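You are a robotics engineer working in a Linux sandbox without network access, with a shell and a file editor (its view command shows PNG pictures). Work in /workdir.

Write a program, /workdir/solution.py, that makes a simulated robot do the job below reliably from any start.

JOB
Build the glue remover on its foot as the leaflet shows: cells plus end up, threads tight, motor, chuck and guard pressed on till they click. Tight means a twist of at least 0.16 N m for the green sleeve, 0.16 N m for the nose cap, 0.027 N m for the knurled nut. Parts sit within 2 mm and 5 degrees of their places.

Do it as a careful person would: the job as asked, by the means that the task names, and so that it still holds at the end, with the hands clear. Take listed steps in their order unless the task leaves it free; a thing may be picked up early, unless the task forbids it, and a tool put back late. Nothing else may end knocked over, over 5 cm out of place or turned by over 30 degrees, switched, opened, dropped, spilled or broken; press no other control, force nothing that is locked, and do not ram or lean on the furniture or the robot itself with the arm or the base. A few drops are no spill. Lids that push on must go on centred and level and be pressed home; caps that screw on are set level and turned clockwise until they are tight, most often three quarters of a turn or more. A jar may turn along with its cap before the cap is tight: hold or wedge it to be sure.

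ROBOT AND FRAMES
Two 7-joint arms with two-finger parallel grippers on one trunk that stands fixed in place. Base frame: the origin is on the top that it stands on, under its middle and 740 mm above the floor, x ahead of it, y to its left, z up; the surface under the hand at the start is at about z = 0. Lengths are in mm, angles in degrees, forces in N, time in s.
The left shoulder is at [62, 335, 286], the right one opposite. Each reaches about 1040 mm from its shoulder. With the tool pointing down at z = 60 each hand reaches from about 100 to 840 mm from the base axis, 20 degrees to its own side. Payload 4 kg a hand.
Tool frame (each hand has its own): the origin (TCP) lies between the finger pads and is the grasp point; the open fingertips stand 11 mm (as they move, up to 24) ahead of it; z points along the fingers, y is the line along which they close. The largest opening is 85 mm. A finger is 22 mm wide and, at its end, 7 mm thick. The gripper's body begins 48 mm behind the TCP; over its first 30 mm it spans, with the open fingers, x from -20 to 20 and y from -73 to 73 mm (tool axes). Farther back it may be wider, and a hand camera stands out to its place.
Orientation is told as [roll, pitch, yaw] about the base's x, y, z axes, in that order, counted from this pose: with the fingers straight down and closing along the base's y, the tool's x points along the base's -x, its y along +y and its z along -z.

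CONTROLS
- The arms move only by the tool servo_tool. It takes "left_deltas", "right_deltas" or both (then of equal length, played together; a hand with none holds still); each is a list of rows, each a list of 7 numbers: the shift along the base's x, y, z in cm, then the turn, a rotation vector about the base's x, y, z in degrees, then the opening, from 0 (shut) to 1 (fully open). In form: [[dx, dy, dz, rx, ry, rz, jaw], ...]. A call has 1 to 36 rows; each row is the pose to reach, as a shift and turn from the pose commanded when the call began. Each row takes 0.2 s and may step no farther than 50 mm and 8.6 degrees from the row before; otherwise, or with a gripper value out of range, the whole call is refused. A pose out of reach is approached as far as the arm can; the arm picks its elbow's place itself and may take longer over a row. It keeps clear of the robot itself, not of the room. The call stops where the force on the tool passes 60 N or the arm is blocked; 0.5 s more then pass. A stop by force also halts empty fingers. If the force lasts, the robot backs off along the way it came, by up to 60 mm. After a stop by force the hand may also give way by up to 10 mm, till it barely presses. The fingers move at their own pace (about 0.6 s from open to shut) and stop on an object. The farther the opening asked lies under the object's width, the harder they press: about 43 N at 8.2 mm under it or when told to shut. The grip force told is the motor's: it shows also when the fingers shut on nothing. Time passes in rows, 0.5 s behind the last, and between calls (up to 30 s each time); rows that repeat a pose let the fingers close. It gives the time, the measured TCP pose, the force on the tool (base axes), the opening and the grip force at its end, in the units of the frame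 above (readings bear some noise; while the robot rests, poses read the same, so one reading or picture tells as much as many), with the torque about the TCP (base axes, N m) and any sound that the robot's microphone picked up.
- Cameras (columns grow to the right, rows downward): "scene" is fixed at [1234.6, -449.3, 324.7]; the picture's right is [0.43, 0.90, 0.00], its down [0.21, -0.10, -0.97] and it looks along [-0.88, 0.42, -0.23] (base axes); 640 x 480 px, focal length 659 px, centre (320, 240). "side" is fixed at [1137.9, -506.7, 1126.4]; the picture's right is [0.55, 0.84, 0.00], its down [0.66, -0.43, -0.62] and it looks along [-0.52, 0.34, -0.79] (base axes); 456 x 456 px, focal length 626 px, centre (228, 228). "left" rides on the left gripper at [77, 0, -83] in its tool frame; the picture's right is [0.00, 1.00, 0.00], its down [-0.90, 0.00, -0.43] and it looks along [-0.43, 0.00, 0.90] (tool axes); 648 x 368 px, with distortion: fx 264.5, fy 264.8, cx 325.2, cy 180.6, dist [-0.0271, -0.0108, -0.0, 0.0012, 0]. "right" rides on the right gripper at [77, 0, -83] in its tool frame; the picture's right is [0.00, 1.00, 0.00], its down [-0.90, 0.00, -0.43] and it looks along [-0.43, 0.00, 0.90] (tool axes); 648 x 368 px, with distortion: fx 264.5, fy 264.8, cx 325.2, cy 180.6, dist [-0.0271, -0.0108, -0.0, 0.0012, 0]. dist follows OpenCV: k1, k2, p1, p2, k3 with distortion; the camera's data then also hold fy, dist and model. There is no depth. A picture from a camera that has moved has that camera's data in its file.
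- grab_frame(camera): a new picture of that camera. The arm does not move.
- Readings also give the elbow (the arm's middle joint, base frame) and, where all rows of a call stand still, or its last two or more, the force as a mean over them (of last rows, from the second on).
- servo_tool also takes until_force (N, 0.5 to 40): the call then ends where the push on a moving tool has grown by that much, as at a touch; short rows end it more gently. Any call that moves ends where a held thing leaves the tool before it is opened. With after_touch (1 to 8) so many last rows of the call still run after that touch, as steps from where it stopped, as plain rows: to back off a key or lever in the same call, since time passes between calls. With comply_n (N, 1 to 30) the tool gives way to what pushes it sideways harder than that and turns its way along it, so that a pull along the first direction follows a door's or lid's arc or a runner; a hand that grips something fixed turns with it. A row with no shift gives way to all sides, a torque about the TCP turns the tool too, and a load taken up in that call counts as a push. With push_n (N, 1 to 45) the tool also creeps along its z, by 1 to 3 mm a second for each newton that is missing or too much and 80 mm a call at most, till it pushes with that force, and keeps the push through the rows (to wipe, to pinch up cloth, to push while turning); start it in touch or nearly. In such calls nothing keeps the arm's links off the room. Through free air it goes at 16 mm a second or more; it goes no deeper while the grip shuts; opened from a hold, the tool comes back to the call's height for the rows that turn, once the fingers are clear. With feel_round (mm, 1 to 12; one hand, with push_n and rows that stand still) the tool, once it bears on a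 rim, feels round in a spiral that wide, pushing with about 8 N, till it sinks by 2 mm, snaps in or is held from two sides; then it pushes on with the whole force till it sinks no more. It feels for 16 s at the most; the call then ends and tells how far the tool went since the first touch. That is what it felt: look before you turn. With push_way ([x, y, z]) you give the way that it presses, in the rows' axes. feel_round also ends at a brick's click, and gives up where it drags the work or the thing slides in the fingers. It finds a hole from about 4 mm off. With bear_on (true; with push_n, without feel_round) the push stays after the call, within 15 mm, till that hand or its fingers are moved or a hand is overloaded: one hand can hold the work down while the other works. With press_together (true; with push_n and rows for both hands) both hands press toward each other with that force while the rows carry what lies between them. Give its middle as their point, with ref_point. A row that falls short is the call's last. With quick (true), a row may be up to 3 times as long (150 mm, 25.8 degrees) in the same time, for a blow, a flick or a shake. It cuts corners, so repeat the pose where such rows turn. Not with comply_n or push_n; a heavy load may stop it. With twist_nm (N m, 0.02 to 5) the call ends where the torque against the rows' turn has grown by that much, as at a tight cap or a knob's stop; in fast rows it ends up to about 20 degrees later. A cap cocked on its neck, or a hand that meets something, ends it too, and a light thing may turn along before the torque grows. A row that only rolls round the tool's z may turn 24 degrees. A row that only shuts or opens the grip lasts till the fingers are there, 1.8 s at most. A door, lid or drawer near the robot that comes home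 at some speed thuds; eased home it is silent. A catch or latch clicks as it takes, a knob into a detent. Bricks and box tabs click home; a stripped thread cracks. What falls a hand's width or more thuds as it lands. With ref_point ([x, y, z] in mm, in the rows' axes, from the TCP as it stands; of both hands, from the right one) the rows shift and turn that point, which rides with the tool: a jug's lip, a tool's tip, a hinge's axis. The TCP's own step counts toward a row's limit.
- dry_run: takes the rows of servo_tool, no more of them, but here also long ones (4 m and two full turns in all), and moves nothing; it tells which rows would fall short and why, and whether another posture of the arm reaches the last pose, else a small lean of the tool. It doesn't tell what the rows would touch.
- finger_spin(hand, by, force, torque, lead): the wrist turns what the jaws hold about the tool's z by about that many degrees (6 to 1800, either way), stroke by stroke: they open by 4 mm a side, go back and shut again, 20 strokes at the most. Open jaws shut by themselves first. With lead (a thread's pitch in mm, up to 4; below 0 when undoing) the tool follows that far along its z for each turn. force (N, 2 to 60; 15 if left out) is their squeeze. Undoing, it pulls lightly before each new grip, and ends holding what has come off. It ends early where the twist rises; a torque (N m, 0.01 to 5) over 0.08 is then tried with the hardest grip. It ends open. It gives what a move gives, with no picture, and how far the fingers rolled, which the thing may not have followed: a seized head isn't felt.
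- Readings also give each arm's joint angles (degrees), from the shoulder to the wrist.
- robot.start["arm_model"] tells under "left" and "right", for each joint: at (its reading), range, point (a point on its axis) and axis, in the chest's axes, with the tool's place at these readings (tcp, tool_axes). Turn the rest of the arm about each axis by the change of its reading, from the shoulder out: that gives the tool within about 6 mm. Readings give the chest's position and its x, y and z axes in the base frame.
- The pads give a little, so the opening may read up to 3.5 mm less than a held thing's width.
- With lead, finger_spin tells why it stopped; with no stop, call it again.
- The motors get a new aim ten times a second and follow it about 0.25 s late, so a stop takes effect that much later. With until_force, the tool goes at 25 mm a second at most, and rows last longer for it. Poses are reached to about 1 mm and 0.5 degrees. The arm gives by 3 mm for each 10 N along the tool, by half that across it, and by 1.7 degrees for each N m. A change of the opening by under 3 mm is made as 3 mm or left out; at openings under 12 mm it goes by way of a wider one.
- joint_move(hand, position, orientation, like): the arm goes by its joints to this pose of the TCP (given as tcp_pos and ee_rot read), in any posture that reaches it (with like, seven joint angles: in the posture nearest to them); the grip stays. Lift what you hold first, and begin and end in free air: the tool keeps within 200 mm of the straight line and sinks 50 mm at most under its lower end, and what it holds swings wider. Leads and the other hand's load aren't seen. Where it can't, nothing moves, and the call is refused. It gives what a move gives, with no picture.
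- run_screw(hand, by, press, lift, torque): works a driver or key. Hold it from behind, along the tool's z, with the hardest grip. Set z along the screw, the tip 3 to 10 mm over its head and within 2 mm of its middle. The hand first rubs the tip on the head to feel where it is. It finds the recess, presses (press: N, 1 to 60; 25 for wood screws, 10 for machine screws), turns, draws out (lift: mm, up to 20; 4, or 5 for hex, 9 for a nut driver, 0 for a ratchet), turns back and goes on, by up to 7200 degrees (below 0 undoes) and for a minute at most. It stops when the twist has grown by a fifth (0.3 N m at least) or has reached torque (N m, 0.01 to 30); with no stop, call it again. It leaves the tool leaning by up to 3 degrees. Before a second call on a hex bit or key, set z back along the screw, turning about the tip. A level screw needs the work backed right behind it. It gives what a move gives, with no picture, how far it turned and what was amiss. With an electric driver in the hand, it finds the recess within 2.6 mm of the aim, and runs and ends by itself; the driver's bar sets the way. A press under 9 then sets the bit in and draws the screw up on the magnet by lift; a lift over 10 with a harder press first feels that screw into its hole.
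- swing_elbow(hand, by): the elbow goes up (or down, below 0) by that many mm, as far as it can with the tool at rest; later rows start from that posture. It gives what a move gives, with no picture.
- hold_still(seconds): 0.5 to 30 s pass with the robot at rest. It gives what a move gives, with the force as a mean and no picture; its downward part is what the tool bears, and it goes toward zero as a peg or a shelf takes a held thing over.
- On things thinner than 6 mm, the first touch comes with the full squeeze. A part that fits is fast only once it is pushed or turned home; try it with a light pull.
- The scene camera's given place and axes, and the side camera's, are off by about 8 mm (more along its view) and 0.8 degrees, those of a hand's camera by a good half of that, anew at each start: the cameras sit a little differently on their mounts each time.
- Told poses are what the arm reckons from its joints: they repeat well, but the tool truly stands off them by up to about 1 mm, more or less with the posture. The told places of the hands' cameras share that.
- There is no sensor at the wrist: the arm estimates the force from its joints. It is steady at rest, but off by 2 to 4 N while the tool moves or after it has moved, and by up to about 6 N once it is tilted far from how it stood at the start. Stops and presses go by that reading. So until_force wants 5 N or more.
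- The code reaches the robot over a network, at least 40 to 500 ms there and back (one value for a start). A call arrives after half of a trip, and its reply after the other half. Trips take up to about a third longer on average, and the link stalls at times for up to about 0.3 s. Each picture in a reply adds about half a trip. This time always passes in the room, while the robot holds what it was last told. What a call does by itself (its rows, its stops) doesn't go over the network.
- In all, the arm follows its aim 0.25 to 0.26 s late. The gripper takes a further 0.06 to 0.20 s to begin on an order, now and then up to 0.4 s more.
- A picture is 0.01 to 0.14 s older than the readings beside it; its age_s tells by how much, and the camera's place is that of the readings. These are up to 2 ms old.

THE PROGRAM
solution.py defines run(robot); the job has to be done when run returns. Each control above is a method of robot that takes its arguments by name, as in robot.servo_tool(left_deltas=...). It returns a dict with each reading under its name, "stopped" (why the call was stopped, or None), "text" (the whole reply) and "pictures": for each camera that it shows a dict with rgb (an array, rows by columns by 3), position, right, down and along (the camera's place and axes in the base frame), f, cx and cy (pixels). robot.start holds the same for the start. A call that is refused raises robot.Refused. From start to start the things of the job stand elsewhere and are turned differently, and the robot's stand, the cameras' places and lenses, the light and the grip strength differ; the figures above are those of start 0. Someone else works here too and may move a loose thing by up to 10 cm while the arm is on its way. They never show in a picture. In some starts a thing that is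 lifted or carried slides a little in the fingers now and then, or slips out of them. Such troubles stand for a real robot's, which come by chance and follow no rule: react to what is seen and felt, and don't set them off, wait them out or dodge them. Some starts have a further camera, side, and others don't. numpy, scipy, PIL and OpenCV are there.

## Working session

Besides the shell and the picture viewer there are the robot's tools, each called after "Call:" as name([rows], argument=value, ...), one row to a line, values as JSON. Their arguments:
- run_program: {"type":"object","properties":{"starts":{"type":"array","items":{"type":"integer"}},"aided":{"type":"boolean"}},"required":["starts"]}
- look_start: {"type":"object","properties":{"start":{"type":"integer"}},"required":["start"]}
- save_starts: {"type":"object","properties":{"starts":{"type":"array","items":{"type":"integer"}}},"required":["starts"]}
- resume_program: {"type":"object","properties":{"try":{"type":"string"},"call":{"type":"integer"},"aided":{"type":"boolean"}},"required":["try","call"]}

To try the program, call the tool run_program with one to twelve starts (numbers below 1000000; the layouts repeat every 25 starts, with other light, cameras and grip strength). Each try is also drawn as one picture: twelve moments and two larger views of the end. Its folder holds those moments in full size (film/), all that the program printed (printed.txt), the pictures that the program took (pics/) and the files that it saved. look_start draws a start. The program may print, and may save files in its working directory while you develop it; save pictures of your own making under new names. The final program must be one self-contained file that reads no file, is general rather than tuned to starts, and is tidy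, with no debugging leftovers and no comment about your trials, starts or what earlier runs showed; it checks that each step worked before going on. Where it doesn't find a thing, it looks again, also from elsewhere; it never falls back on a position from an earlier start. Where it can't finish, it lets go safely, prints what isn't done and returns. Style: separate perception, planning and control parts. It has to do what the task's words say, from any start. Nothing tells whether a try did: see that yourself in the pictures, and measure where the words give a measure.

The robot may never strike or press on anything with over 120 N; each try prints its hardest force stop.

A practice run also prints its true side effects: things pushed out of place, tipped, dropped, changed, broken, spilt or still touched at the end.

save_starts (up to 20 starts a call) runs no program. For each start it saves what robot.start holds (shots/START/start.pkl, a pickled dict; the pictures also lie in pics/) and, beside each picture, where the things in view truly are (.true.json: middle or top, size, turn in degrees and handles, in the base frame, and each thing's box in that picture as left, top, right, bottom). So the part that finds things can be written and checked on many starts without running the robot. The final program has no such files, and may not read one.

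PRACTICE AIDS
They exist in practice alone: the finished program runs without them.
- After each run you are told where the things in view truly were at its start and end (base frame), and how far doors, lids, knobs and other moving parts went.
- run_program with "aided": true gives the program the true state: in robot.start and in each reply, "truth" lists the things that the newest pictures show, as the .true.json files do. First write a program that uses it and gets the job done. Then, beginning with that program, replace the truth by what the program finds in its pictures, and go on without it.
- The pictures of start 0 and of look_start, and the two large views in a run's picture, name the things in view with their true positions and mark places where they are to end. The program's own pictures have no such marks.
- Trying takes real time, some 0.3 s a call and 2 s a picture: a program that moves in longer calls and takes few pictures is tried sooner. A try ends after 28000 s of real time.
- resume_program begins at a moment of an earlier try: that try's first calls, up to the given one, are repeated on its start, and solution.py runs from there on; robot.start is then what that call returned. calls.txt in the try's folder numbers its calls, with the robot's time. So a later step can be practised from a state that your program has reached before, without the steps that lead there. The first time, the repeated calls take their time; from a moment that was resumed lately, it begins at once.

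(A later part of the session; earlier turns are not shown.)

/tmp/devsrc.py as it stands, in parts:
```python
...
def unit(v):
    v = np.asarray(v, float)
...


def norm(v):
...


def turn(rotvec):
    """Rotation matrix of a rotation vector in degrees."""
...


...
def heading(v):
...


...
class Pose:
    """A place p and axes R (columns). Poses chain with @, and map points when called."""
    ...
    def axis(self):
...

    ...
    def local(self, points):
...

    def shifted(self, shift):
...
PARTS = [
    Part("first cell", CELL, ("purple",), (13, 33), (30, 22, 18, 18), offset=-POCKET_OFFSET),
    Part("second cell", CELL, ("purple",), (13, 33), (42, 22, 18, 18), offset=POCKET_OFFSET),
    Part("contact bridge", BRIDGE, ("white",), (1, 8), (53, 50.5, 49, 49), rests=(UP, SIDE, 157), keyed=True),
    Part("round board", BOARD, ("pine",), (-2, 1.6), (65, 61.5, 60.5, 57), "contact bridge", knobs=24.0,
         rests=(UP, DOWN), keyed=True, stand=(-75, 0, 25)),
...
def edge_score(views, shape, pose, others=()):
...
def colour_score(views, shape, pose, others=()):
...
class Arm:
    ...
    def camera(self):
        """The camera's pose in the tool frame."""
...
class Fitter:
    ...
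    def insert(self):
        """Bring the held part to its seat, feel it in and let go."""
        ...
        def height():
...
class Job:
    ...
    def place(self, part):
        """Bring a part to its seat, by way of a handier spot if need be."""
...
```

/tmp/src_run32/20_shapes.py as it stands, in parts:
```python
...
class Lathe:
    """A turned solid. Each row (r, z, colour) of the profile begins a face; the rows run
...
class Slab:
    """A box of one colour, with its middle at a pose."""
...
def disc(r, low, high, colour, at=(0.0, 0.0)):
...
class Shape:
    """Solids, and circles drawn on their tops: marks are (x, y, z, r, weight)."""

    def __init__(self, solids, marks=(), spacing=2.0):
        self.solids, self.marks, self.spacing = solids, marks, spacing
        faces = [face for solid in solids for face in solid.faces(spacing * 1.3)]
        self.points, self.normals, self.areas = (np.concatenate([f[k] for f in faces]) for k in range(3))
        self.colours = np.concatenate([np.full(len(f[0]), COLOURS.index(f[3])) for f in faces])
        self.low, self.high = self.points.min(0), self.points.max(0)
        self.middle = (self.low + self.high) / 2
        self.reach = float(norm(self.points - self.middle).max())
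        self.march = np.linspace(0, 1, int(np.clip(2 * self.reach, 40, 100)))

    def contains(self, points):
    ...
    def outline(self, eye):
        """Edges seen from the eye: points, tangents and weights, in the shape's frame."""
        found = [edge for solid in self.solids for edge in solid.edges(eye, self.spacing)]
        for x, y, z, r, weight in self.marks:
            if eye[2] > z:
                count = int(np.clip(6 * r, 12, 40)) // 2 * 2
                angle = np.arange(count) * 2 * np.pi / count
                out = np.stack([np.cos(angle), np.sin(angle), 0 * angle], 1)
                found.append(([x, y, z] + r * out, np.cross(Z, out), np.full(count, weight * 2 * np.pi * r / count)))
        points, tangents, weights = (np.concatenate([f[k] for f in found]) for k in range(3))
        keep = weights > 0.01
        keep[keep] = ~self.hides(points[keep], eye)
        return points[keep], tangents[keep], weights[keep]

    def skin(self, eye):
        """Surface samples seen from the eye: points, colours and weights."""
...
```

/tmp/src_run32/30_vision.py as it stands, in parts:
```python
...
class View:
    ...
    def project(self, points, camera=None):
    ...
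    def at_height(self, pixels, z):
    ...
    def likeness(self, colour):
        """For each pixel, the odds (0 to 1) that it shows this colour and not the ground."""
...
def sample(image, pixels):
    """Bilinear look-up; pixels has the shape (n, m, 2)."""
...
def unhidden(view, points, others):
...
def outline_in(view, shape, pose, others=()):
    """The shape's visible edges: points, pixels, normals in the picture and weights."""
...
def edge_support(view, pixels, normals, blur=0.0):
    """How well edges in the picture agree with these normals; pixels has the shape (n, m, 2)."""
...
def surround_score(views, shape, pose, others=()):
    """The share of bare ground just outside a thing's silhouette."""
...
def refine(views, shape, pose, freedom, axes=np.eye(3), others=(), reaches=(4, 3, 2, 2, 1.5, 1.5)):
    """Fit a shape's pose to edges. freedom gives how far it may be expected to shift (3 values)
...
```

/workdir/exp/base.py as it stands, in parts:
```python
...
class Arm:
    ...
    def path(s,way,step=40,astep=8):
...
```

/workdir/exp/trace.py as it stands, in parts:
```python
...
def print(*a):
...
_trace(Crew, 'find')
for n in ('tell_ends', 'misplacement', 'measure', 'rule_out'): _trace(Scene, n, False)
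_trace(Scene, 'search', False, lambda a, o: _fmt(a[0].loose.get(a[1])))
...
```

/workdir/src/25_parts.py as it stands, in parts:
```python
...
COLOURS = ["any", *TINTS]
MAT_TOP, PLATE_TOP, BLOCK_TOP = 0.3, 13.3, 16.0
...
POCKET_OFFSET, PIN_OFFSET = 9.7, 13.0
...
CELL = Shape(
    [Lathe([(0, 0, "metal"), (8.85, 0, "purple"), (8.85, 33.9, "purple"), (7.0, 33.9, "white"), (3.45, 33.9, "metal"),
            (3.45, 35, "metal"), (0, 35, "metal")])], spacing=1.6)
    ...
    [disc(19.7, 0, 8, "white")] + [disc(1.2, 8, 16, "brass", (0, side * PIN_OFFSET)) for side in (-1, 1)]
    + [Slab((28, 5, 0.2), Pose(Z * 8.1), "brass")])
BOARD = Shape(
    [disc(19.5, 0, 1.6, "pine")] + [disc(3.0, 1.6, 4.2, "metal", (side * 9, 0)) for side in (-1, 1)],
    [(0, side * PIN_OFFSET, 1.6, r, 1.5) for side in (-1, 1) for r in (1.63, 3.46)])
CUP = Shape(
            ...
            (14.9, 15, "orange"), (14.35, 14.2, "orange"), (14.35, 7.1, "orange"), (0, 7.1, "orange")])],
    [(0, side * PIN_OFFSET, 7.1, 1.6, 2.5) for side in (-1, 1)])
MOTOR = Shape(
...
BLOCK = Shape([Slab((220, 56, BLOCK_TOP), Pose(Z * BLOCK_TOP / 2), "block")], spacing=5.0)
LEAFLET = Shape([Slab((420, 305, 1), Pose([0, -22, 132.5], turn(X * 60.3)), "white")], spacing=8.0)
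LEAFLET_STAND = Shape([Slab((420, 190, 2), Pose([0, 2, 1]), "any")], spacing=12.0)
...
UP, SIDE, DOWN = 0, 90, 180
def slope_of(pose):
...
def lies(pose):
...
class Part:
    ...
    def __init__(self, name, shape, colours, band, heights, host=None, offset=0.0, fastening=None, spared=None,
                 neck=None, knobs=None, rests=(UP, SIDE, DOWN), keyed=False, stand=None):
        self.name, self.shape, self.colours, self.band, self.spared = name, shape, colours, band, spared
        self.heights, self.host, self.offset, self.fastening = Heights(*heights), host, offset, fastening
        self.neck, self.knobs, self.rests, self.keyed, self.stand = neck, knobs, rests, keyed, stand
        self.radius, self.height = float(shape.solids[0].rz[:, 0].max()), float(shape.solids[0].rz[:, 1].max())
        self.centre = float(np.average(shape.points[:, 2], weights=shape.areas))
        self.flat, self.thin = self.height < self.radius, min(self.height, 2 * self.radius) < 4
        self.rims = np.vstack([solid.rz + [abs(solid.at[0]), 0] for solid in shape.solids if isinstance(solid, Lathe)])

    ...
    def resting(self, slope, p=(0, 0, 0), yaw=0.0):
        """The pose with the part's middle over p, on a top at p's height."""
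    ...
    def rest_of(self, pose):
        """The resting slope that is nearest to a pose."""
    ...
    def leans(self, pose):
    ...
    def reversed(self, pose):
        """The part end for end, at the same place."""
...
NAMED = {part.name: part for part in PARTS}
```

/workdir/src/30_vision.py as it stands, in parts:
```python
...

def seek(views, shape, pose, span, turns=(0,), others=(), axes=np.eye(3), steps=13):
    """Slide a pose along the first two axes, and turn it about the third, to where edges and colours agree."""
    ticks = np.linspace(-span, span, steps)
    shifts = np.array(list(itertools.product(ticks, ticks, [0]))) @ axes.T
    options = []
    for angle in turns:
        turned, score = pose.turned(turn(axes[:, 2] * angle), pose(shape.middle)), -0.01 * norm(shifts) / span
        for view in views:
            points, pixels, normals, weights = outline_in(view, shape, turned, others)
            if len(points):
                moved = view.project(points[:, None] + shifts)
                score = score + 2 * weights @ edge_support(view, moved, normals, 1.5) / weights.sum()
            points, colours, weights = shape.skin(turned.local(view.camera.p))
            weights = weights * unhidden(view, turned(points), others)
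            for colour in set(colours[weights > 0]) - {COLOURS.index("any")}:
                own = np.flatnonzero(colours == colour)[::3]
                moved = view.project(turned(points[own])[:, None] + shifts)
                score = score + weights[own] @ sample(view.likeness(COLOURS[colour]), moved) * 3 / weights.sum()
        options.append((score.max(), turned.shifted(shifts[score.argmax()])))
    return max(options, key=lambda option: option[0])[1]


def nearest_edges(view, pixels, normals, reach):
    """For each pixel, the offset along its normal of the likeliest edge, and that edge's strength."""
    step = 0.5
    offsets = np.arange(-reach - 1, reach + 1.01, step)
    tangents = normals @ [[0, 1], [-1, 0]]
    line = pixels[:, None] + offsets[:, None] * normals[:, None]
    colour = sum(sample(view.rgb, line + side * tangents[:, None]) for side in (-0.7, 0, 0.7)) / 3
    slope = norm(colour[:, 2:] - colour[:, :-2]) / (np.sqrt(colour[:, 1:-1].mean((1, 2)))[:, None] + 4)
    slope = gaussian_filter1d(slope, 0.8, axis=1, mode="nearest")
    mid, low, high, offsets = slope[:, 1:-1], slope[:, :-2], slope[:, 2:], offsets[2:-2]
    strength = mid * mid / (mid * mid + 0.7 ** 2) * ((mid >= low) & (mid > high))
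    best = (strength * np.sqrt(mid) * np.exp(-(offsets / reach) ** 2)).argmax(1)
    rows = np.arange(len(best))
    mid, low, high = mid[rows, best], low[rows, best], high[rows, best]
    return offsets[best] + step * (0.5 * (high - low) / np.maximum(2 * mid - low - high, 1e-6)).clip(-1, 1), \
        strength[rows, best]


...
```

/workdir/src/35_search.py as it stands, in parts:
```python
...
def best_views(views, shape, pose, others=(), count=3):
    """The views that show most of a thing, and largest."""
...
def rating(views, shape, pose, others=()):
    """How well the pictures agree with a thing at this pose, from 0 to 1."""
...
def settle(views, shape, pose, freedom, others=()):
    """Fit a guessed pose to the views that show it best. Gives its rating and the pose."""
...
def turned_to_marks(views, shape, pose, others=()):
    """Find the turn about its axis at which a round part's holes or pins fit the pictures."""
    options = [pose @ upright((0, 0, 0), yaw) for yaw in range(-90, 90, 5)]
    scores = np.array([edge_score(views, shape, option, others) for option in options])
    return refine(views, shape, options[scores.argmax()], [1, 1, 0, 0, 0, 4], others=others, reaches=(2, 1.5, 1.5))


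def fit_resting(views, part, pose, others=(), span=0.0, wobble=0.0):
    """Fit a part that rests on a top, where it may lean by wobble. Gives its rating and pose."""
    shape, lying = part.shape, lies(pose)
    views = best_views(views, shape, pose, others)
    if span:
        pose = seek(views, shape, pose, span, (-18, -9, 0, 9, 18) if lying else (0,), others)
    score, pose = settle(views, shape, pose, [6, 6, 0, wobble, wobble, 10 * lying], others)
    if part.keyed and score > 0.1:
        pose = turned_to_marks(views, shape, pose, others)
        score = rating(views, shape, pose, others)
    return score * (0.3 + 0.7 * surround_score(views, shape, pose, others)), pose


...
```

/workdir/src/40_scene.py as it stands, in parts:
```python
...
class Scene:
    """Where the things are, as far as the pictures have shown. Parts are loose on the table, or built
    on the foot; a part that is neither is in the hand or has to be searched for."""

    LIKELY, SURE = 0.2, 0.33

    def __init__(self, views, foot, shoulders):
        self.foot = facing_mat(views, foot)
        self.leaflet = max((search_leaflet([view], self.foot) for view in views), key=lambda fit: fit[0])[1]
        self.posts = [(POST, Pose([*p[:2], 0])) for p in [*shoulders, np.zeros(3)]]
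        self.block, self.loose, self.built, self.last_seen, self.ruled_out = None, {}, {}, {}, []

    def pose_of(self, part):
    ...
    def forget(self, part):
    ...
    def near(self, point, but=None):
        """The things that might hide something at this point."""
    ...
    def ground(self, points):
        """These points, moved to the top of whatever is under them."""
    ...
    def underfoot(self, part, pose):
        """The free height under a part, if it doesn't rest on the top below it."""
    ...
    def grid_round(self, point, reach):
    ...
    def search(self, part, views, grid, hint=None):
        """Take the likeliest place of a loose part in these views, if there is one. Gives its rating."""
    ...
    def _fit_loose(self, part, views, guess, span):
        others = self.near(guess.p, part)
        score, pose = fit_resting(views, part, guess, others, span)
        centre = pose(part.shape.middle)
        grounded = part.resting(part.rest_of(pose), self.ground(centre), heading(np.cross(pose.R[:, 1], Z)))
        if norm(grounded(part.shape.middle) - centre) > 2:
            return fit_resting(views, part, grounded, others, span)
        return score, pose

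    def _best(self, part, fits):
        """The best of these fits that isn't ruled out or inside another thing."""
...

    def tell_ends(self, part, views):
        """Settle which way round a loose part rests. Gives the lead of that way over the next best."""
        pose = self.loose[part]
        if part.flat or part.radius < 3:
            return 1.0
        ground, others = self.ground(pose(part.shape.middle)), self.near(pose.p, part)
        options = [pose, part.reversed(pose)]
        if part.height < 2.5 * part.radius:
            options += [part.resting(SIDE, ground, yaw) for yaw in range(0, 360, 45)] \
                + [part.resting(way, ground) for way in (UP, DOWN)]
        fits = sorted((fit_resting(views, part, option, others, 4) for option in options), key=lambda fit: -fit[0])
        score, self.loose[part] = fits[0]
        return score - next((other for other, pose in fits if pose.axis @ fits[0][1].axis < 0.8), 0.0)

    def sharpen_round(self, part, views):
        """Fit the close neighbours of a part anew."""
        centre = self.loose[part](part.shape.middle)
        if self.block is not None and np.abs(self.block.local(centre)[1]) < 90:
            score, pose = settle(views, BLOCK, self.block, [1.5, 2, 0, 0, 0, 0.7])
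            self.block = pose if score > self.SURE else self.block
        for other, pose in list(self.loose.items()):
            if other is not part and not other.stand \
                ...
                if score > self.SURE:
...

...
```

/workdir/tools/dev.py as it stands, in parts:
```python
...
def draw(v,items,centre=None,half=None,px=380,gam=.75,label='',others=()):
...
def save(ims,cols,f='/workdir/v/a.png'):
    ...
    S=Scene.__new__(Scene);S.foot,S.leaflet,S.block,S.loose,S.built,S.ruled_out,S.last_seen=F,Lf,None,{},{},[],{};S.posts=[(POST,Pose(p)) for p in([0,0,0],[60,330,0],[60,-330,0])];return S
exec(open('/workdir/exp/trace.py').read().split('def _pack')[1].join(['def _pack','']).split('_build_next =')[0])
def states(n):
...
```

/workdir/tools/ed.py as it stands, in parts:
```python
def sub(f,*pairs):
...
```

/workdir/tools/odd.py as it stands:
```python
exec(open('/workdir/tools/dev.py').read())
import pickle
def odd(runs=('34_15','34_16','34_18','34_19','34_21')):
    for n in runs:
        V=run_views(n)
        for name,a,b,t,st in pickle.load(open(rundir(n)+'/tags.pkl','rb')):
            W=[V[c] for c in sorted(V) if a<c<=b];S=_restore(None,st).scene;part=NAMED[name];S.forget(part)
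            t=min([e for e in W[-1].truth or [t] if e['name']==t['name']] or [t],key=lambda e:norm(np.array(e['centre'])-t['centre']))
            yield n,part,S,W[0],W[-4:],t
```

View /workdir/v/a.png

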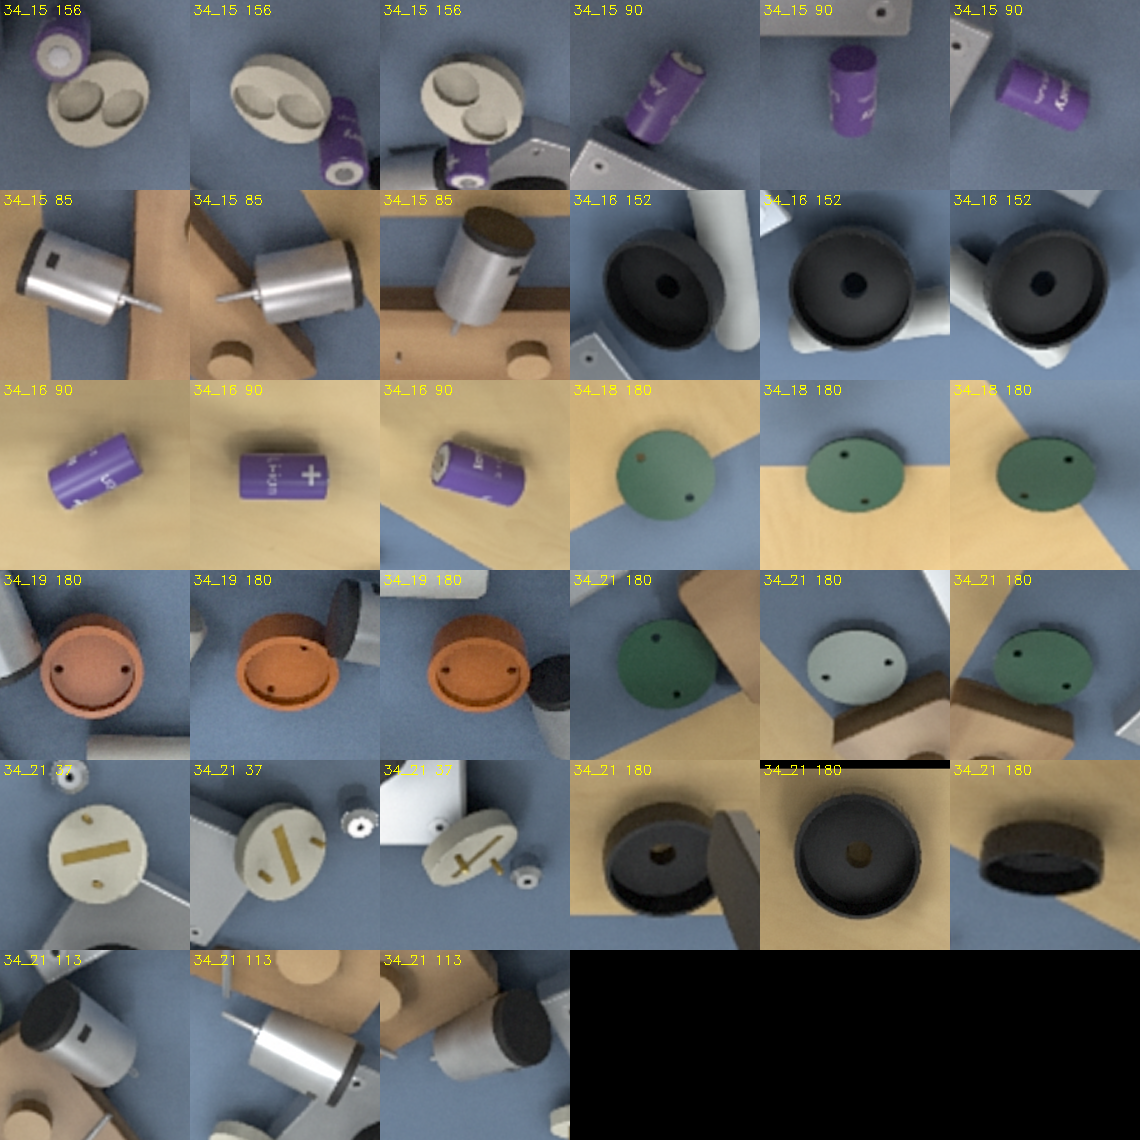

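```bash
cd /workdir; export OMP_NUM_THREADS=1; python3 - <<'E'
import sys;sys.path.insert(0,'tools')
from ed import sub
sub('src/20_shapes.py','''    """Solids, and circles drawn on their tops: marks are (x, y, z, r, weight)."""

    def __init__(self, solids, marks=(), spacing=2.0):
        self.solids, self.marks, self.spacing = solids, marks, spacing
''','''    """Solids, with circles drawn on their tops and undersides; these marks are (x, y, z, r, weight)."""

    def __init__(self, solids, marks=(), spacing=2.0, under_marks=()):
        self.solids, self.spacing = solids, spacing
        self.marks = [(*mark, 1) for mark in marks] + [(*mark, -1) for mark in under_marks]
''','''        for x, y, z, r, weight in self.marks:
            if eye[2] > z:''','''        for x, y, z, r, weight, facing in self.marks:
            if (eye[2] - z) * facing > 0:''')
sub('src/25_parts.py','''[Lathe([(0, 0, "metal"), (8.85, 0, "purple")''','''[Lathe([(0, 0, "purple"), (8.85, 0, "purple")''',
'''    + [Slab((28, 5, 0.2), Pose(Z * 8.1), "brass")])''','''    + [Slab((28, 5, 0.2), Pose(Z * 8.1), "brass")],
    under_marks=[(side * POCKET_OFFSET, 0, 0, 9.2, 0.7) for side in (-1, 1)])''',
'''for side in (-1, 1) for r in (1.63, 3.46)])''','''for side in (-1, 1) for r in (1.63, 3.46)],
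    under_marks=[(0, side * PIN_OFFSET, 0, 1.63, 3.0) for side in (-1, 1)])''',
'''    [(0, side * PIN_OFFSET, 7.1, 1.6, 2.5) for side in (-1, 1)])''','''    [(0, side * PIN_OFFSET, 7.1, 1.6, 2.5) for side in (-1, 1)],
    under_marks=[(0, side * PIN_OFFSET, 4, 1.6, 2.5) for side in (-1, 1)])''',
'''LEAFLET = Shape(''','''PEDESTAL = Shape([disc(11, BLOCK_TOP, 25, "block", (-75, 0))], spacing=4.0)
LEAFLET = Shape(''')
s=open('src/30_vision.py').read()
a=s.index('def seek(');b=s.index('def nearest_edges')
s=s[:a]+'''def agreement(views, shape, pose, shifts, others, blur):
    """For each shift of a pose, how well edges and colours agree with the pictures."""
    score = np.zeros(len(shifts))
    for view in views:
        middle = pose(shape.middle)
        moves = (view.project(middle + shifts) - view.project(middle)).astype(np.float32)
        points, pixels, normals, weights = outline_in(view, shape, pose, others)
        if len(points):
            score += (0.5 + blur) * weights @ edge_support(view, pixels[:, None] + moves, normals, blur) / weights.sum()
        points, colours, weights = shape.skin(pose.local(view.camera.p))
        weights = weights * unhidden(view, pose(points), others)
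        for colour in set(colours[weights > 0]) - {COLOURS.index("any")}:
            own = np.flatnonzero(colours == colour)[::3]
            moved = view.project(pose(points[own]))[:, None] + moves
            score += weights[own] @ sample(view.likeness(COLOURS[colour]), moved) * 3 / weights.sum()
    return score


def seek(views, shape, pose, span, turns=(0,), others=(), axes=np.eye(3), steps=13):
    """Slide a pose along the first two axes, and turn it about the third, to where edges and colours agree."""
    ticks = np.linspace(-span, span, steps)
    shifts = np.array(list(itertools.product(ticks, ticks, [0]))) @ axes.T
    options = []
    for angle in turns:
        turned = pose.turned(turn(axes[:, 2] * angle), pose(shape.middle))
        score = agreement(views, shape, turned, shifts, others, 1.5) - 0.01 * norm(shifts) / span
        options.append((score.max(), turned.shifted(shifts[score.argmax()])))
    return max(options, key=lambda option: option[0])[1]


def seek_freely(views, shape, middle, span, others, count=10):
    """The likeliest poses of a thing at any slope whose middle is within span of this point."""
    shifts = np.array(list(itertools.product(np.linspace(-span, span, 9), repeat=3)))
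    options = []
    for slope in np.linspace(0, 180, 10):
        for yaw in np.linspace(0, 360, int(np.sin(np.radians(slope)) * 15) + 1, endpoint=False):
            R = turn(Z * yaw) @ turn(Y * slope)
            pose = Pose(middle - R @ shape.middle, R)
            score = agreement(views, shape, pose, shifts, others, 2.5) - 9 * (pose(shape.points)[:, 2].min() + shifts[:, 2] < -4)
            options.append((score.max(), pose.shifted(shifts[score.argmax()])))
    return [pose for _, pose in sorted(options, key=lambda option: -option[0])[:count]]


'''+s[b:]
open('src/30_vision.py','w').write(s)
sub('src/35_search.py','''    return refine(views, shape, options[scores.argmax()], [1, 1, 0, 0, 0, 4], others=others, reaches=(2, 1.5, 1.5))
''','''    return refine(views, shape, options[scores.argmax()], [1, 1, 0, 0, 0, 4], pose.R, others, (2, 1.5, 1.5))
''','''    shape, lying = part.shape, lies(pose)
''','''    shape, lying = part.shape, abs(pose.axis[2]) < 0.97
''','''    if part.keyed and score > 0.1:
        pose = turned_to_marks(views, shape, pose, others)
        score = rating(views, shape, pose, others)
    return score * (0.3 + 0.7 * surround_score(views, shape, pose, others)), pose
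''','''    return rated(views, part, pose, score, others)


def fit_leaning(views, part, pose, others):
    """Fit a part at any slope and height. Gives its rating and pose."""
    views = best_views(views, part.shape, pose, others)
    for reaches in ((7, 5, 4), (3.5, 2.5, 2, 1.5)):
        pose = refine(views, part.shape, pose, [5, 5, 5, 12, 12, 0], pose.R, others, reaches)
    return rated(views, part, pose, rating(views, part.shape, pose, others), others)


def rated(views, part, pose, score, others):
    """Finish a loose part's fit with its turn about its axis and the ground round it."""
    if part.keyed and score > 0.1:
        pose = turned_to_marks(views, part.shape, pose, others)
        score = rating(views, part.shape, pose, others)
    return score * (0.3 + 0.7 * surround_score(views, part.shape, pose, others)), pose
''')
s=open('src/40_scene.py').read()
a=s.index('    def tell_ends(');b=s.index('    def sharpen_round')
s=s[:a]+'''    def identify(self, part, views, rough):
        """Tell from close views how a part rests or leans near a rough pose. Gives the rating, the pose
        and its lead over the next best way round."""
        middle, others = rough(part.shape.middle), self.near(rough.p, part)
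        options = [rough] if self.underfoot(part, rough) or part.stand and slope_of(rough) < 4 else []
        for rest in part.rests:
            if abs(rest - slope_of(rough)) < 20 and rest % 180:
                yaws = heading(rough.axis) + np.array([0, 180])
            else:
                yaws = range(0, 360, 45) if rest % 180 and part.height < 2.5 * part.radius else [0] * (rest % 180 == 0)
            options += [part.resting(rest, self.ground(middle), yaw) for yaw in yaws]
        fits = [fit_resting(views, part, option, others, 4, 1.0 * (option is rough)) for option in options]
        score, pose = max(fits, key=lambda fit: fit[0])
        guesses = [pose]
        if score < self.PLAIN:
            guesses += seek_freely(best_views(views, part.shape, rough, others), part.shape, middle + 4 * Z,
                                   min(6 + part.shape.reach / 2, 18), others)
        for guess in guesses:
            score, pose = fit_leaning(views, part, guess, others)
            if part.leans(pose) or self.underfoot(part, pose):
                fits.append((score - 0.06, pose))
            elif guess is not guesses[0]:
                fits.append(fit_resting(views, part, self._grounded(part, pose), others))
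        score, pose = self._best(part, fits)
        rivals = [other for other, place in fits if pose is not None and place.axis @ pose.axis < 0.5]
        return score, pose, 1.0 if part.radius < 3 else score - max(rivals, default=0.0)

'''+s[b:]
open('src/40_scene.py','w').write(s)
sub('src/40_scene.py','LIKELY, SURE = 0.2, 0.33','LIKELY, SURE, PLAIN = 0.2, 0.33, 0.55',
'''        centre = pose(part.shape.middle)
        grounded = part.resting(part.rest_of(pose), self.ground(centre), heading(np.cross(pose.R[:, 1], Z)))
        if norm(grounded(part.shape.middle) - centre) > 2:
            return fit_resting(views, part, grounded, others, span)
        return score, pose
''','''        grounded = self._grounded(part, pose)
        if norm(grounded(part.shape.middle) - pose(part.shape.middle)) > 2:
            return fit_resting(views, part, grounded, others, span)
        return score, pose

    def _grounded(self, part, pose):
        """The nearest pose at which a part rests on the top under it."""
        return part.resting(part.rest_of(pose), self.ground(pose(part.shape.middle)), heading(pose.axis))
''')
sub('exp/trace.py',"'tell_ends'","'identify'")
E
cat > /tmp/t1.py <<'E'
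exec(open('tools/odd.py').read())
for n,part,S,far,W,t in odd(sys.argv[1:]):
    c=np.array(t['centre']);t0=time.time()
    sf=S.search(part,[far],S.grid_round(far.at_height(far.centre,0),200));rough=S.loose.get(part);S.forget(part)
    df=norm(rough(part.shape.middle)-c) if rough else -1
    if not 0<=df<30: rough=part.resting(UP if part.radius>3 else SIDE,S.ground(c+[5,5,0]))
    out='%s %-8s %3d z%2d| far %.2f d%3.0f |'%(n,part.name[-8:],t['tilt'],c[2],sf,df)
    for k in(2,4):
        t0=time.time();s1=S.search(part,W[:k],S.grid_round(c,70),rough);r=S.loose.get(part,rough);S.forget(part)
        s,p,lead=S.identify(part,W[:k],r)
        out+=' %.2f->%.2f lead %.2f '%(s1,s,lead)+('slope %3.0f d%4.1f %s%.0fs |'%(slope_of(p),norm(p(part.shape.middle)-c),'!!' if abs(slope_of(p)-t['tilt'])>6 or norm(p(part.shape.middle)-c)>3 else '',time.time()-t0) if p else 'none !!')
    print(out,flush=True)
E
(python3 /tmp/t1.py 34_15 34_16 34_18 > /tmp/o1 2>&1 &  python3 /tmp/t1.py 34_19 34_21 > /tmp/o2 2>&1; wait); cat /tmp/o1 /tmp/o2
```

```text
34_15 nd board   0 z 2| far 0.67 d  1 | 0.64->0.64 lead 0.20 slope   0 d 1.4 2s | 0.67->0.67 lead 0.31 slope   0 d 0.7 2s |
34_15 t bridge 156 z 8| far 0.37 d  6 | 0.18->0.56 lead 0.40 slope 157 d 1.0 7s | 0.15->0.64 lead 0.49 slope 157 d 0.9 12s |
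34_15 otor cup   0 z 8| far 0.61 d  1 | 0.66->0.66 lead 0.15 slope   0 d 0.4 3s | 0.64->0.64 lead 0.15 slope   0 d 0.7 5s |
34_15 nose cap   0 z10| far 0.65 d  1 | 0.66->0.66 lead 0.40 slope   0 d 0.4 1s | 0.65->0.65 lead 0.40 slope   0 d 0.7 2s |
34_15 teel rod  90 z 1| far 0.59 d  1 | 0.58->0.58 lead 1.00 slope  90 d 1.3 1s | 0.55->0.58 lead 1.00 slope  90 d 1.1 1s |
34_15 rled nut  90 z23| far 0.34 d  1 | 0.28->0.34 lead 0.02 slope  90 d 0.6 3s | 0.39->0.39 lead 0.10 slope  90 d 0.9 5s |
34_15 rst cell  90 z 9| far 0.61 d  1 | 0.59->0.59 lead 0.03 slope  90 d 1.9 1s | 0.61->0.68 lead 0.06 slope  90 d 1.0 2s |
34_15 ss chuck  90 z 6| far 0.32 d  1 | 0.60->0.60 lead 0.29 slope  90 d 0.7 1s | 0.58->0.58 lead 0.27 slope  90 d 1.2 2s |
34_15 ond cell  90 z 9| far 0.58 d  1 | 0.65->0.66 lead 0.05 slope  90 d 1.1 1s | 0.66->0.66 lead 0.05 slope  90 d 0.5 2s |
34_15 motor     85 z16| far 0.46 d  2 | 0.50->0.50 lead 0.14 slope  84 d 0.2 4s | 0.44->0.55 lead 0.25 slope  85 d 0.2 5s |
34_15 od guard  90 z10| far 0.76 d  1 | 0.57->0.57 lead 0.03 slope  90 d 2.2 1s | 0.58->0.58 lead 0.06 slope  90 d 1.1 2s |
34_16 nd board   0 z18| far 0.68 d  1 | 0.64->0.64 lead 0.34 slope   1 d 1.3 3s | 0.66->0.61 lead 0.31 slope   0 d 1.1 4s |
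34_16 t bridge   0 z 8| far 0.67 d  1 | 0.66->0.68 lead 0.40 slope   0 d 1.3 6s | 0.62->0.62 lead 0.39 slope   0 d 1.5 9s |
34_16 otor cup   0 z 8| far 0.69 d  1 | 0.68->0.68 lead 0.16 slope   0 d 1.1 3s | 0.69->0.69 lead 0.13 slope   0 d 1.5 4s |
34_16 nose cap 152 z14| far 0.28 d  5 | 0.21->0.49 lead 0.14 slope 152 d 1.1 5s | 0.25->0.44 lead 0.09 slope 152 d 0.9 6s |
34_16 teel rod  90 z17| far 0.35 d196 | 0.57->0.57 lead 1.00 slope  90 d 1.0 1s | 0.55->0.56 lead 1.00 slope  90 d 1.0 1s |
34_16 rled nut  90 z 7| far 0.19 d -1 | 0.42->0.42 lead 0.02 slope  90 d 1.3 3s | 0.33->0.39 lead 0.05 slope  90 d 1.3 4s |
34_16 rst cell  90 z 9| far 0.64 d  1 | 0.69->0.69 lead 0.00 slope  90 d 1.6 1s | 0.74->0.74 lead 0.03 slope  90 d 1.6 1s |
34_16 ss chuck  90 z 6| far 0.41 d  1 | 0.65->0.65 lead 0.28 slope  90 d 1.4 1s | 0.60->0.60 lead 0.31 slope  90 d 0.9 2s |
34_16 ond cell  90 z 9| far 0.51 d  1 | 0.64->0.64 lead 0.04 slope  90 d 0.5 2s | 0.61->0.61 lead 0.01 slope  90 d 0.4 3s |
34_16 motor     90 z14| far 0.56 d  1 | 0.60->0.60 lead 0.52 slope  90 d 1.2 1s | 0.57->0.57 lead 0.48 slope  90 d 1.1 2s |
34_18 nd board 180 z 2| far 0.53 d  1 | 0.41->0.80 lead 0.38 slope 180 d 0.4 2s | 0.36->0.77 lead 0.41 slope 180 d 0.4 2s |
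34_18 t bridge   0 z 8| far 0.68 d  1 | 0.66->0.66 lead 0.42 slope   0 d 0.4 8s | 0.62->0.62 lead 0.40 slope   0 d 0.4 12s |
34_18 otor cup   0 z 8| far 0.68 d  1 | 0.69->0.69 lead 0.15 slope   0 d 1.0 3s | 0.67->0.67 lead 0.11 slope   0 d 1.5 5s |
34_19 nd board   0 z 2| far 0.65 d  1 | 0.70->0.70 lead 0.20 slope   0 d 0.8 2s | 0.69->0.69 lead 0.32 slope   0 d 0.9 2s |
34_19 otor cup 180 z 8| far 0.47 d  1 | 0.45->0.63 lead 0.18 slope 180 d 1.4 3s | 0.47->0.62 lead 0.16 slope 180 d 1.4 6s |
34_19 teel rod  90 z 1| far 0.53 d  2 | 0.59->0.53 lead 1.00 slope  90 d 1.6 2s | 0.54->0.54 lead 1.00 slope  90 d 1.7 2s |
34_19 rled nut  90 z 7| far 0.37 d  2 | 0.47->0.47 lead 0.13 slope  90 d 1.5 3s | 0.44->0.44 lead 0.14 slope  90 d 1.3 4s |
34_19 rst cell  90 z 9| far 0.49 d  1 | 0.63->0.63 lead 0.00 slope  90 d 1.9 1s | 0.65->0.65 lead 0.03 slope  90 d 1.0 2s |
34_19 ss chuck  90 z 6| far 0.51 d  2 | 0.66->0.66 lead 0.37 slope  90 d 1.3 1s | 0.64->0.64 lead 0.31 slope  90 d 1.2 1s |
34_19 ond cell  90 z 9| far 0.55 d 78 | 0.15->0.27 lead -0.34 slope 111 d 7.5 !!3s | 0.11->0.19 lead -0.44 slope 120 d 5.7 !!5s |
34_19 motor     90 z14| far 0.17 d -1 | 0.54->0.54 lead 0.27 slope  90 d 1.1 3s | 0.52->0.52 lead 0.24 slope  90 d 1.1 5s |
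34_19 od guard  90 z10| far 0.71 d  1 | 0.77->0.77 lead 0.12 slope  90 d 1.5 1s | 0.62->0.62 lead 0.08 slope  90 d 1.4 1s |
34_21 nd board 180 z 2| far 0.46 d  1 | 0.29->0.71 lead 0.41 slope 180 d 0.8 2s | 0.22->0.63 lead 0.42 slope 180 d 0.8 3s |
34_21 t bridge  37 z18| far 0.33 d 10 | 0.20->0.43 lead 0.11 slope 143 d 8.4 !!15s | 0.20->0.43 lead 0.15 slope 143 d 8.0 !!21s |
34_21 otor cup   0 z 8| far 0.65 d  1 | 0.67->0.67 lead 0.16 slope   0 d 0.9 3s | 0.66->0.66 lead 0.15 slope   0 d 0.9 4s |
34_21 nose cap 180 z10| far 0.69 d 67 | 0.24->0.56 lead 0.32 slope 180 d 1.6 1s | 0.27->0.61 lead 0.34 slope 180 d 1.4 2s |
34_21 teel rod  90 z17| far 0.53 d 45 | 0.58->0.52 lead 1.00 slope  90 d 1.9 2s | 0.54->0.59 lead 1.00 slope  90 d 0.9 3s |
34_21 rled nut   0 z 6| far 0.39 d  1 | 0.49->0.49 lead 0.13 slope   0 d 1.2 3s | 0.52->0.53 lead 0.23 slope   0 d 1.3 5s |
34_21 rst cell  90 z 9| far 0.68 d  2 | 0.72->0.75 lead 0.04 slope  90 d 0.6 1s | 0.73->0.73 lead 0.03 slope  90 d 1.0 2s |
34_21 ss chuck  90 z22| far 0.33 d  7 | 0.55->0.55 lead 0.27 slope  90 d 1.3 3s | 0.49->0.49 lead 0.16 slope  90 d 1.3 5s |
34_21 ond cell  90 z25| far 0.59 d  1 | 0.67->0.67 lead 0.03 slope  90 d 0.8 2s | 0.67->0.69 lead 0.02 slope  90 d 1.3 2s |
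34_21 motor    113 z16| far 0.26 d  6 | 0.27->0.52 lead 0.38 slope 113 d 1.1 5s | 0.21->0.52 lead 0.43 slope 113 d 1.3 8s |
34_21 od guard  90 z10| far 0.72 d  2 | 0.74->0.74 lead 0.10 slope  90 d 1.8 1s | 0.65->0.65 lead 0.05 slope  90 d 1.7 2s |
```

```bash
cd /workdir; export OMP_NUM_THREADS=1; cat > /tmp/t2.py <<'E'
exec(open('tools/odd.py').read())
for n,part,S,far,W,t in odd(['34_21']):
    if 'bridge' not in part.name: continue
    c=np.array(t['centre']);print(t);O=S.near(c,part);ims=[]
    for v in W: print([(e['centre'],e['tilt']) for e in v.truth if 'bridge' in e['name']])
    G=seek_freely(W[:3],part.shape,c+[3,3,-4],16,O,16)
    F=sorted([fit_leaning(W,part,g,O)+(k,) for k,g in enumerate(G)],key=lambda f:-f[0])
    for s,p,k in F[:7]: print(k,'%.2f'%s,round(slope_of(p)),p(part.shape.middle)-c,'%.2f %.2f %.2f'%(edge_score(W,part.shape,p,O),colour_score(W,part.shape,p,O),surround_score(W,part.shape,p,O)))
    b=next(f for f in F if slope_of(f[1])<90)
    save([draw(v,[(part.shape,p)],c,32,260) for p in(F[0][1],b[1]) for v in W],4)
E
python3 /tmp/t2.py
```

```text
{'name': 'contact bridge', 'centre': [457.0, 7.0, 18.0], 'size': [40.0, 40.0, 16.0], 'yaw': 136.0, 'tilt': 37, 'foot_top_z': [-2.0, 38.0]}
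[([457.0, 7.0, 18.0], 37)]
[([457.0, 7.0, 18.0], 37)]
[([457.0, 7.0, 18.0], 37)]
[([457.0, 7.0, 18.0], 37)]
3 0.49 143 [-2.11 -3.75 -6.74] 0.56 0.80 0.90
1 0.48 144 [-2.03 -3.54 -6.46] 0.58 0.80 0.91
5 0.48 145 [-2.02 -3.35 -6.34] 0.55 0.80 0.90
0 0.48 144 [-2.03 -3.57 -6.48] 0.57 0.80 0.91
13 0.42 34 [-0.18  0.25 -2.25] 0.44 0.79 0.91
14 0.39 147 [-2.03 -4.35 -7.17] 0.47 0.80 0.91
6 0.39 148 [-1.64 -4.42 -7.87] 0.45 0.80 0.90
```

View /workdir/v/a.png

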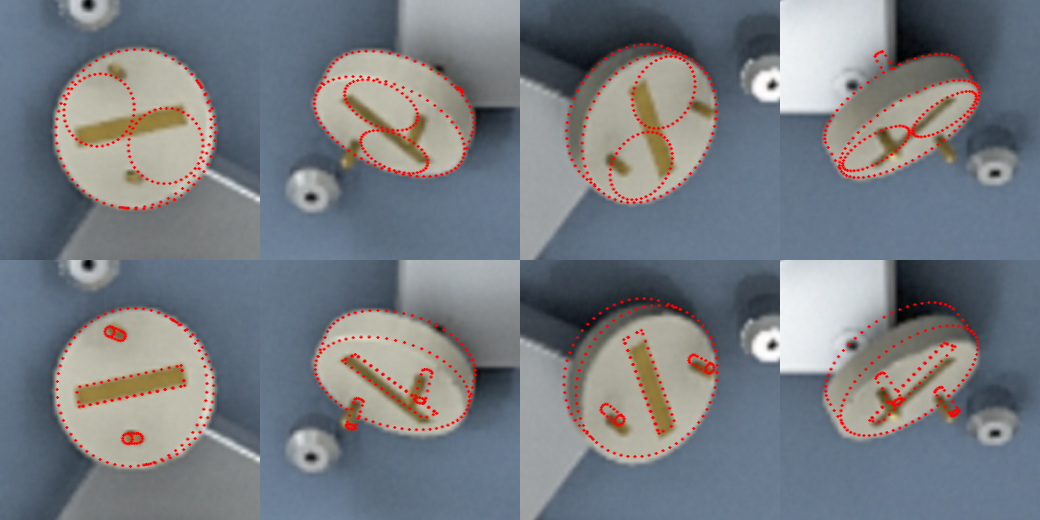

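```bash
cd /workdir; export OMP_NUM_THREADS=1; python3 - <<'E'
import sys;sys.path.insert(0,'tools')
from ed import sub
s=open('src/40_scene.py').read()
a=s.index('    def identify(');b=s.index('    def sharpen_round')
s=s[:a]+'''    def identify(self, part, views, rough):
        """Tell from close views how a part rests or leans near a rough pose. Gives the rating, the pose
        and its lead over the best fit that points another way."""
        middle, others = rough(part.shape.middle), self.near(rough.p, part)

        def fits_from(guess):
            score, pose = fit_leaning(views, part, guess, others)
            grounded = self._grounded(part, pose)
            close = norm(grounded(part.shape.middle) - pose(part.shape.middle)) < 4 and grounded.axis @ pose.axis > 0.95
            return [(score - 0.06, pose)] * bool(part.leans(pose) or self.underfoot(part, pose)) \\
                + [fit_resting(views, part, grounded, others) for _ in range(int(close))]

        if self._on_stand(part, rough):
            fits = [fit_resting(views, part, rough, others, 4, 1.0)]
            if part.radius < 3:
                return *fits[0], 1.0
        else:
            options = [self._grounded(part, rough)] + [part.resting(rest, self.ground(middle)) for rest in (UP, DOWN)
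                                                       if rest in part.rests and rest != part.rest_of(rough)]
            fits = [fit_resting(views, part, option, others, 4) for option in options] + fits_from(rough)
        if self._best(part, fits)[0] < self.PLAIN:
            for guess in seek_freely(best_views(views, part.shape, rough, others), part.shape, middle + 4 * Z,
                                     min(6 + part.shape.reach / 2, 18), others):
                fits += fits_from(guess)
        if self._best(part, fits)[0] == 0:
            return 0.0, None, 0.0
        fits += fits_from(part.reversed(self._best(part, fits)[1]))
        score, pose = self._best(part, fits)
        if part is NAMED["first cell"] or part is NAMED["second cell"]:
            lead = plus_end_lead(views, pose, others)
            return score, pose if lead > 0 else self._grounded(part, part.reversed(pose)), abs(lead) / 4
        rivals = [other for other, place in fits if place.axis @ pose.axis < 0.5 and part.radius > 3]
        return score, pose, score - max(rivals, default=0.0)

    def _on_stand(self, part, pose):
        return bool(part.stand) and self.block is not None and slope_of(pose) < 5 \\
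            and norm(np.abs(self.block.local(pose.p)) - np.abs(part.stand)) < 9

'''+s[b:]
open('src/40_scene.py','w').write(s)
sub('src/35_search.py','''range(-90, 90, 5)]''','''range(-90, 90, 6)]''',
'''    for reaches in ((7, 5, 4), (3.5, 2.5, 2, 1.5)):
        pose = refine(views, part.shape, pose, [5, 5, 5, 12, 12, 0], pose.R, others, reaches)
    return rated(views, part, pose, rating(views, part.shape, pose, others), others)


def rated(views, part, pose, score, others):
    """Finish a loose part's fit with its turn about its axis and the ground round it."""
    if part.keyed and score > 0.1:
        pose = turned_to_marks(views, part.shape, pose, others)
        score = rating(views, part.shape, pose, others)
    return score * (0.3 + 0.7 * surround_score(views, part.shape, pose, others)), pose
''','''    pose = refine(views, part.plain, pose, [5, 5, 5, 12, 12, 0], pose.R, others, (7, 5, 4, 3))
    if part.keyed and edge_score(views, part.plain, pose, others) > 0.2:
        pose = turned_to_marks(views, part.shape, pose, others)
    pose = refine(views, part.shape, pose, [3, 3, 3, 8, 8, 3 * part.keyed], pose.R, others, (3, 2.5, 2, 1.5))
    return loose_rating(views, part.shape, pose, others), pose


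def loose_rating(views, shape, pose, others):
    return rating(views, shape, pose, others) * (0.3 + 0.7 * surround_score(views, shape, pose, others))


def plus_end_lead(views, pose, others=()):
    """From -1 to 1: how clearly a cell's bright plus end is the one that its axis points to."""
    angle = np.radians(np.arange(0, 360, 30))
    rings = np.vstack([r * np.c_[np.cos(angle), np.sin(angle), 0 * angle] for r in (2.0, 4.0, 5.5)])
    got, total = 0.0, 0.3
    for view, (end, height) in itertools.product(views, ((1, 34.3), (-1, 0.0))):
        points = pose(rings + Z * height)
        weight = max(end * pose.axis @ unit(view.camera.p - points[0]) - 0.3, 0) * unhidden(view, points, others) / len(rings)
        got += end * weight @ (1 - 2 * sample(view.likeness("purple"), view.project(points)[None])[0])
        total += weight.sum()
    return got / total
''','''    score, pose = settle(views, shape, pose, [6, 6, 0, wobble, wobble, 10 * lying], others)
    return rated(views, part, pose, score, others)
''','''    score, pose = settle(views, shape, pose, [6, 6, 0, wobble, wobble, 10 * lying], others)
    if part.keyed and score > 0.1 and not lying:
        pose = turned_to_marks(views, shape, pose, others)
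    return loose_rating(views, shape, pose, others), pose
''')
sub('src/25_parts.py','''        self.rims =''','''        self.plain = Shape(shape.solids[:1]) if keyed else shape
        self.rims =''')
E
sed -i 's/for k in(2,4):/for k in(2,3):/' /tmp/t1.py
(python3 /tmp/t1.py 34_15 34_16 34_18 > /tmp/o1 2>&1 &  python3 /tmp/t1.py 34_19 34_21 > /tmp/o2 2>&1; wait); cat /tmp/o1 /tmp/o2 | grep -e cell -e bridge -e nut -e '!!' -e guard -e 'cap 1' -e 'motor  ' -e Err -e File| cut -c1-26,42-
```

```text
34_15 t bridge 156 z 8| fa.15->0.57 lead 0.22 slope 157 d 0.9 9s | 0.17->0.60 lead 0.24 slope 157 d 0.5 11s |
34_15 rled nut  90 z23| fa.28->0.34 lead 0.05 slope  90 d 0.7 4s | 0.40->0.41 lead 0.11 slope  90 d 0.7 5s |
34_15 rst cell  90 z 9| fa.59->0.59 lead 0.00 slope  90 d 1.4 2s | 0.55->0.61 lead 0.09 slope  90 d 1.1 6s |
34_15 ond cell  90 z 9| fa.65->0.66 lead 0.00 slope  90 d 0.8 1s | 0.64->0.64 lead 0.04 slope  90 d 0.6 2s |
34_15 motor     85 z16| fa.50->0.50 lead 0.15 slope  84 d 0.2 5s | 0.47->0.52 lead 0.22 slope  84 d 0.3 8s |
34_15 od guard  90 z10| fa.57->0.57 lead 0.03 slope  90 d 2.2 2s | 0.57->0.57 lead 0.08 slope  90 d 1.2 2s |
34_16 t bridge   0 z 8| fa.66->0.65 lead 0.22 slope   0 d 0.8 2s | 0.66->0.66 lead 0.24 slope   0 d 1.5 3s |
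34_16 nose cap 152 z14| fa.21->0.49 lead 0.14 slope 152 d 1.1 4s | 0.24->0.48 lead 0.14 slope 152 d 0.9 5s |
34_16 rled nut  90 z 7| fa.42->0.42 lead 0.02 slope  90 d 1.3 3s | 0.33->0.39 lead 0.05 slope  90 d 1.3 4s |
34_16 rst cell  90 z 9| fa.69->0.69 lead 0.03 slope  90 d 1.3 1s | 0.72->0.72 lead 0.02 slope  90 d 1.3 1s |
34_16 ond cell  90 z 9| fa.64->0.64 lead 0.00 slope  90 d 0.6 2s | 0.60->0.60 lead 0.00 slope  90 d 0.5 3s |
34_16 motor     90 z14| fa.60->0.60 lead 0.25 slope  90 d 1.2 1s | 0.57->0.57 lead 0.28 slope  90 d 1.0 2s |
34_18 t bridge   0 z 8| fa.66->0.66 lead 0.23 slope   0 d 0.4 2s | 0.66->0.66 lead 0.33 slope   0 d 0.7 4s |
34_19 rled nut  90 z 7| fa.47->0.47 lead 0.13 slope  90 d 1.5 4s | 0.44->0.44 lead 0.11 slope  90 d 1.3 5s |
34_19 rst cell  90 z 9| fa.63->0.63 lead 0.00 slope  90 d 1.9 2s | 0.62->0.62 lead 0.06 slope  90 d 1.3 3s |
34_19 ond cell  90 z 9| fa.15->0.28 lead 0.10 slope 110 d 7.2 !!4s | 0.16->0.18 lead 0.09 slope 120 d 5.9 !!6s |
34_19 motor     90 z14| fa.54->0.54 lead 0.27 slope  90 d 1.1 4s | 0.54->0.54 lead 0.24 slope  90 d 1.1 6s |
34_19 od guard  90 z10| fa.77->0.77 lead 0.12 slope  90 d 1.5 2s | 0.73->0.73 lead 0.12 slope  90 d 1.5 2s |
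34_21 t bridge  37 z18| fa.21->0.61 lead 0.18 slope  37 d 1.1 11s | 0.21->0.60 lead 0.17 slope  37 d 0.8 4s |
34_21 nose cap 180 z10| fa.24->0.56 lead 0.13 slope 180 d 1.6 1s | 0.27->0.59 lead 0.16 slope 180 d 1.3 1s |
34_21 rled nut   0 z 6| fa.49->0.49 lead 0.12 slope   0 d 1.2 3s | 0.51->0.52 lead 0.20 slope   0 d 1.3 4s |
34_21 rst cell  90 z 9| fa.72->0.75 lead 0.00 slope  90 d 1.0 1s | 0.72->0.72 lead 0.02 slope  90 d 1.3 2s |
34_21 ond cell  90 z25| fa.67->0.67 lead 0.00 slope  90 d 1.2 2s | 0.68->0.68 lead 0.10 slope  90 d 0.7 2s |
34_21 motor    113 z16| fa.27->0.52 lead 0.31 slope 113 d 1.1 6s | 0.22->0.52 lead 0.33 slope 113 d 0.8 9s |
34_21 od guard  90 z10| fa.74->0.74 lead 0.10 slope  90 d 1.8 2s | 0.71->0.71 lead 0.10 slope  90 d 1.8 2s |
```

```bash
cd /workdir; export OMP_NUM_THREADS=1; cat > /tmp/t2.py <<'E'
exec(open('tools/odd.py').read())
ims=[]
angle = np.radians(np.arange(0, 360, 30));rings = np.vstack([r * np.c_[np.cos(angle), np.sin(angle), 0 * angle] for r in (2.0, 4.0, 5.5)])
for n,part,S,far,W,t in odd():
    if 'cell' not in part.name: continue
    c=np.array(t['centre']);[S.forget(p) for p in PARTS[:2]]
    S.search(part,W,S.grid_round(c,25));s,p,lead=S.identify(part,W,S.loose[part]);out=''
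    for v in W:
        for end,h in((1,34.3),(-1,0)):
            P=p(rings+Z*h);f=end*p.axis@unit(v.camera.p-P[0])
            if f>.2: out+=' (%+d f%.2f pur %.2f)'%(end,f,sample(v.likeness('purple'),v.project(P)[None]).mean())
    print(n,'%.2f'%(4*lead),out)
    v=max(W,key=lambda v:abs(p.axis@unit(v.camera.p-c)));im=draw(v,[(Shape([disc(1.5,34,35,'any')]),p)],c,26,200);ims.append(im)
save(ims,4)
E
python3 /tmp/t2.py
```

```text
34_15 0.35  (+1 f0.28 pur 0.40) (-1 f0.60 pur 0.85) (-1 f0.23 pur 0.94)
34_15 0.37  (-1 f0.39 pur 0.81) (-1 f0.57 pur 0.85)
34_16 0.18  (+1 f0.34 pur 0.12) (+1 f0.34 pur 0.03)
34_16 0.23  (-1 f0.26 pur 0.80) (+1 f0.28 pur 0.32) (+1 f0.60 pur 0.27)
34_19 0.24  (+1 f0.31 pur 0.65) (-1 f0.58 pur 0.76)
34_19 0.11  (+1 f0.32 pur 0.53) (-1 f0.56 pur 0.62)
34_21 0.08  (+1 f0.28 pur 0.12) (-1 f0.60 pur 0.58) (-1 f0.23 pur 0.01)
34_21 0.41  (-1 f0.26 pur 0.49) (+1 f0.60 pur 0.10) (+1 f0.27 pur 0.47)
```

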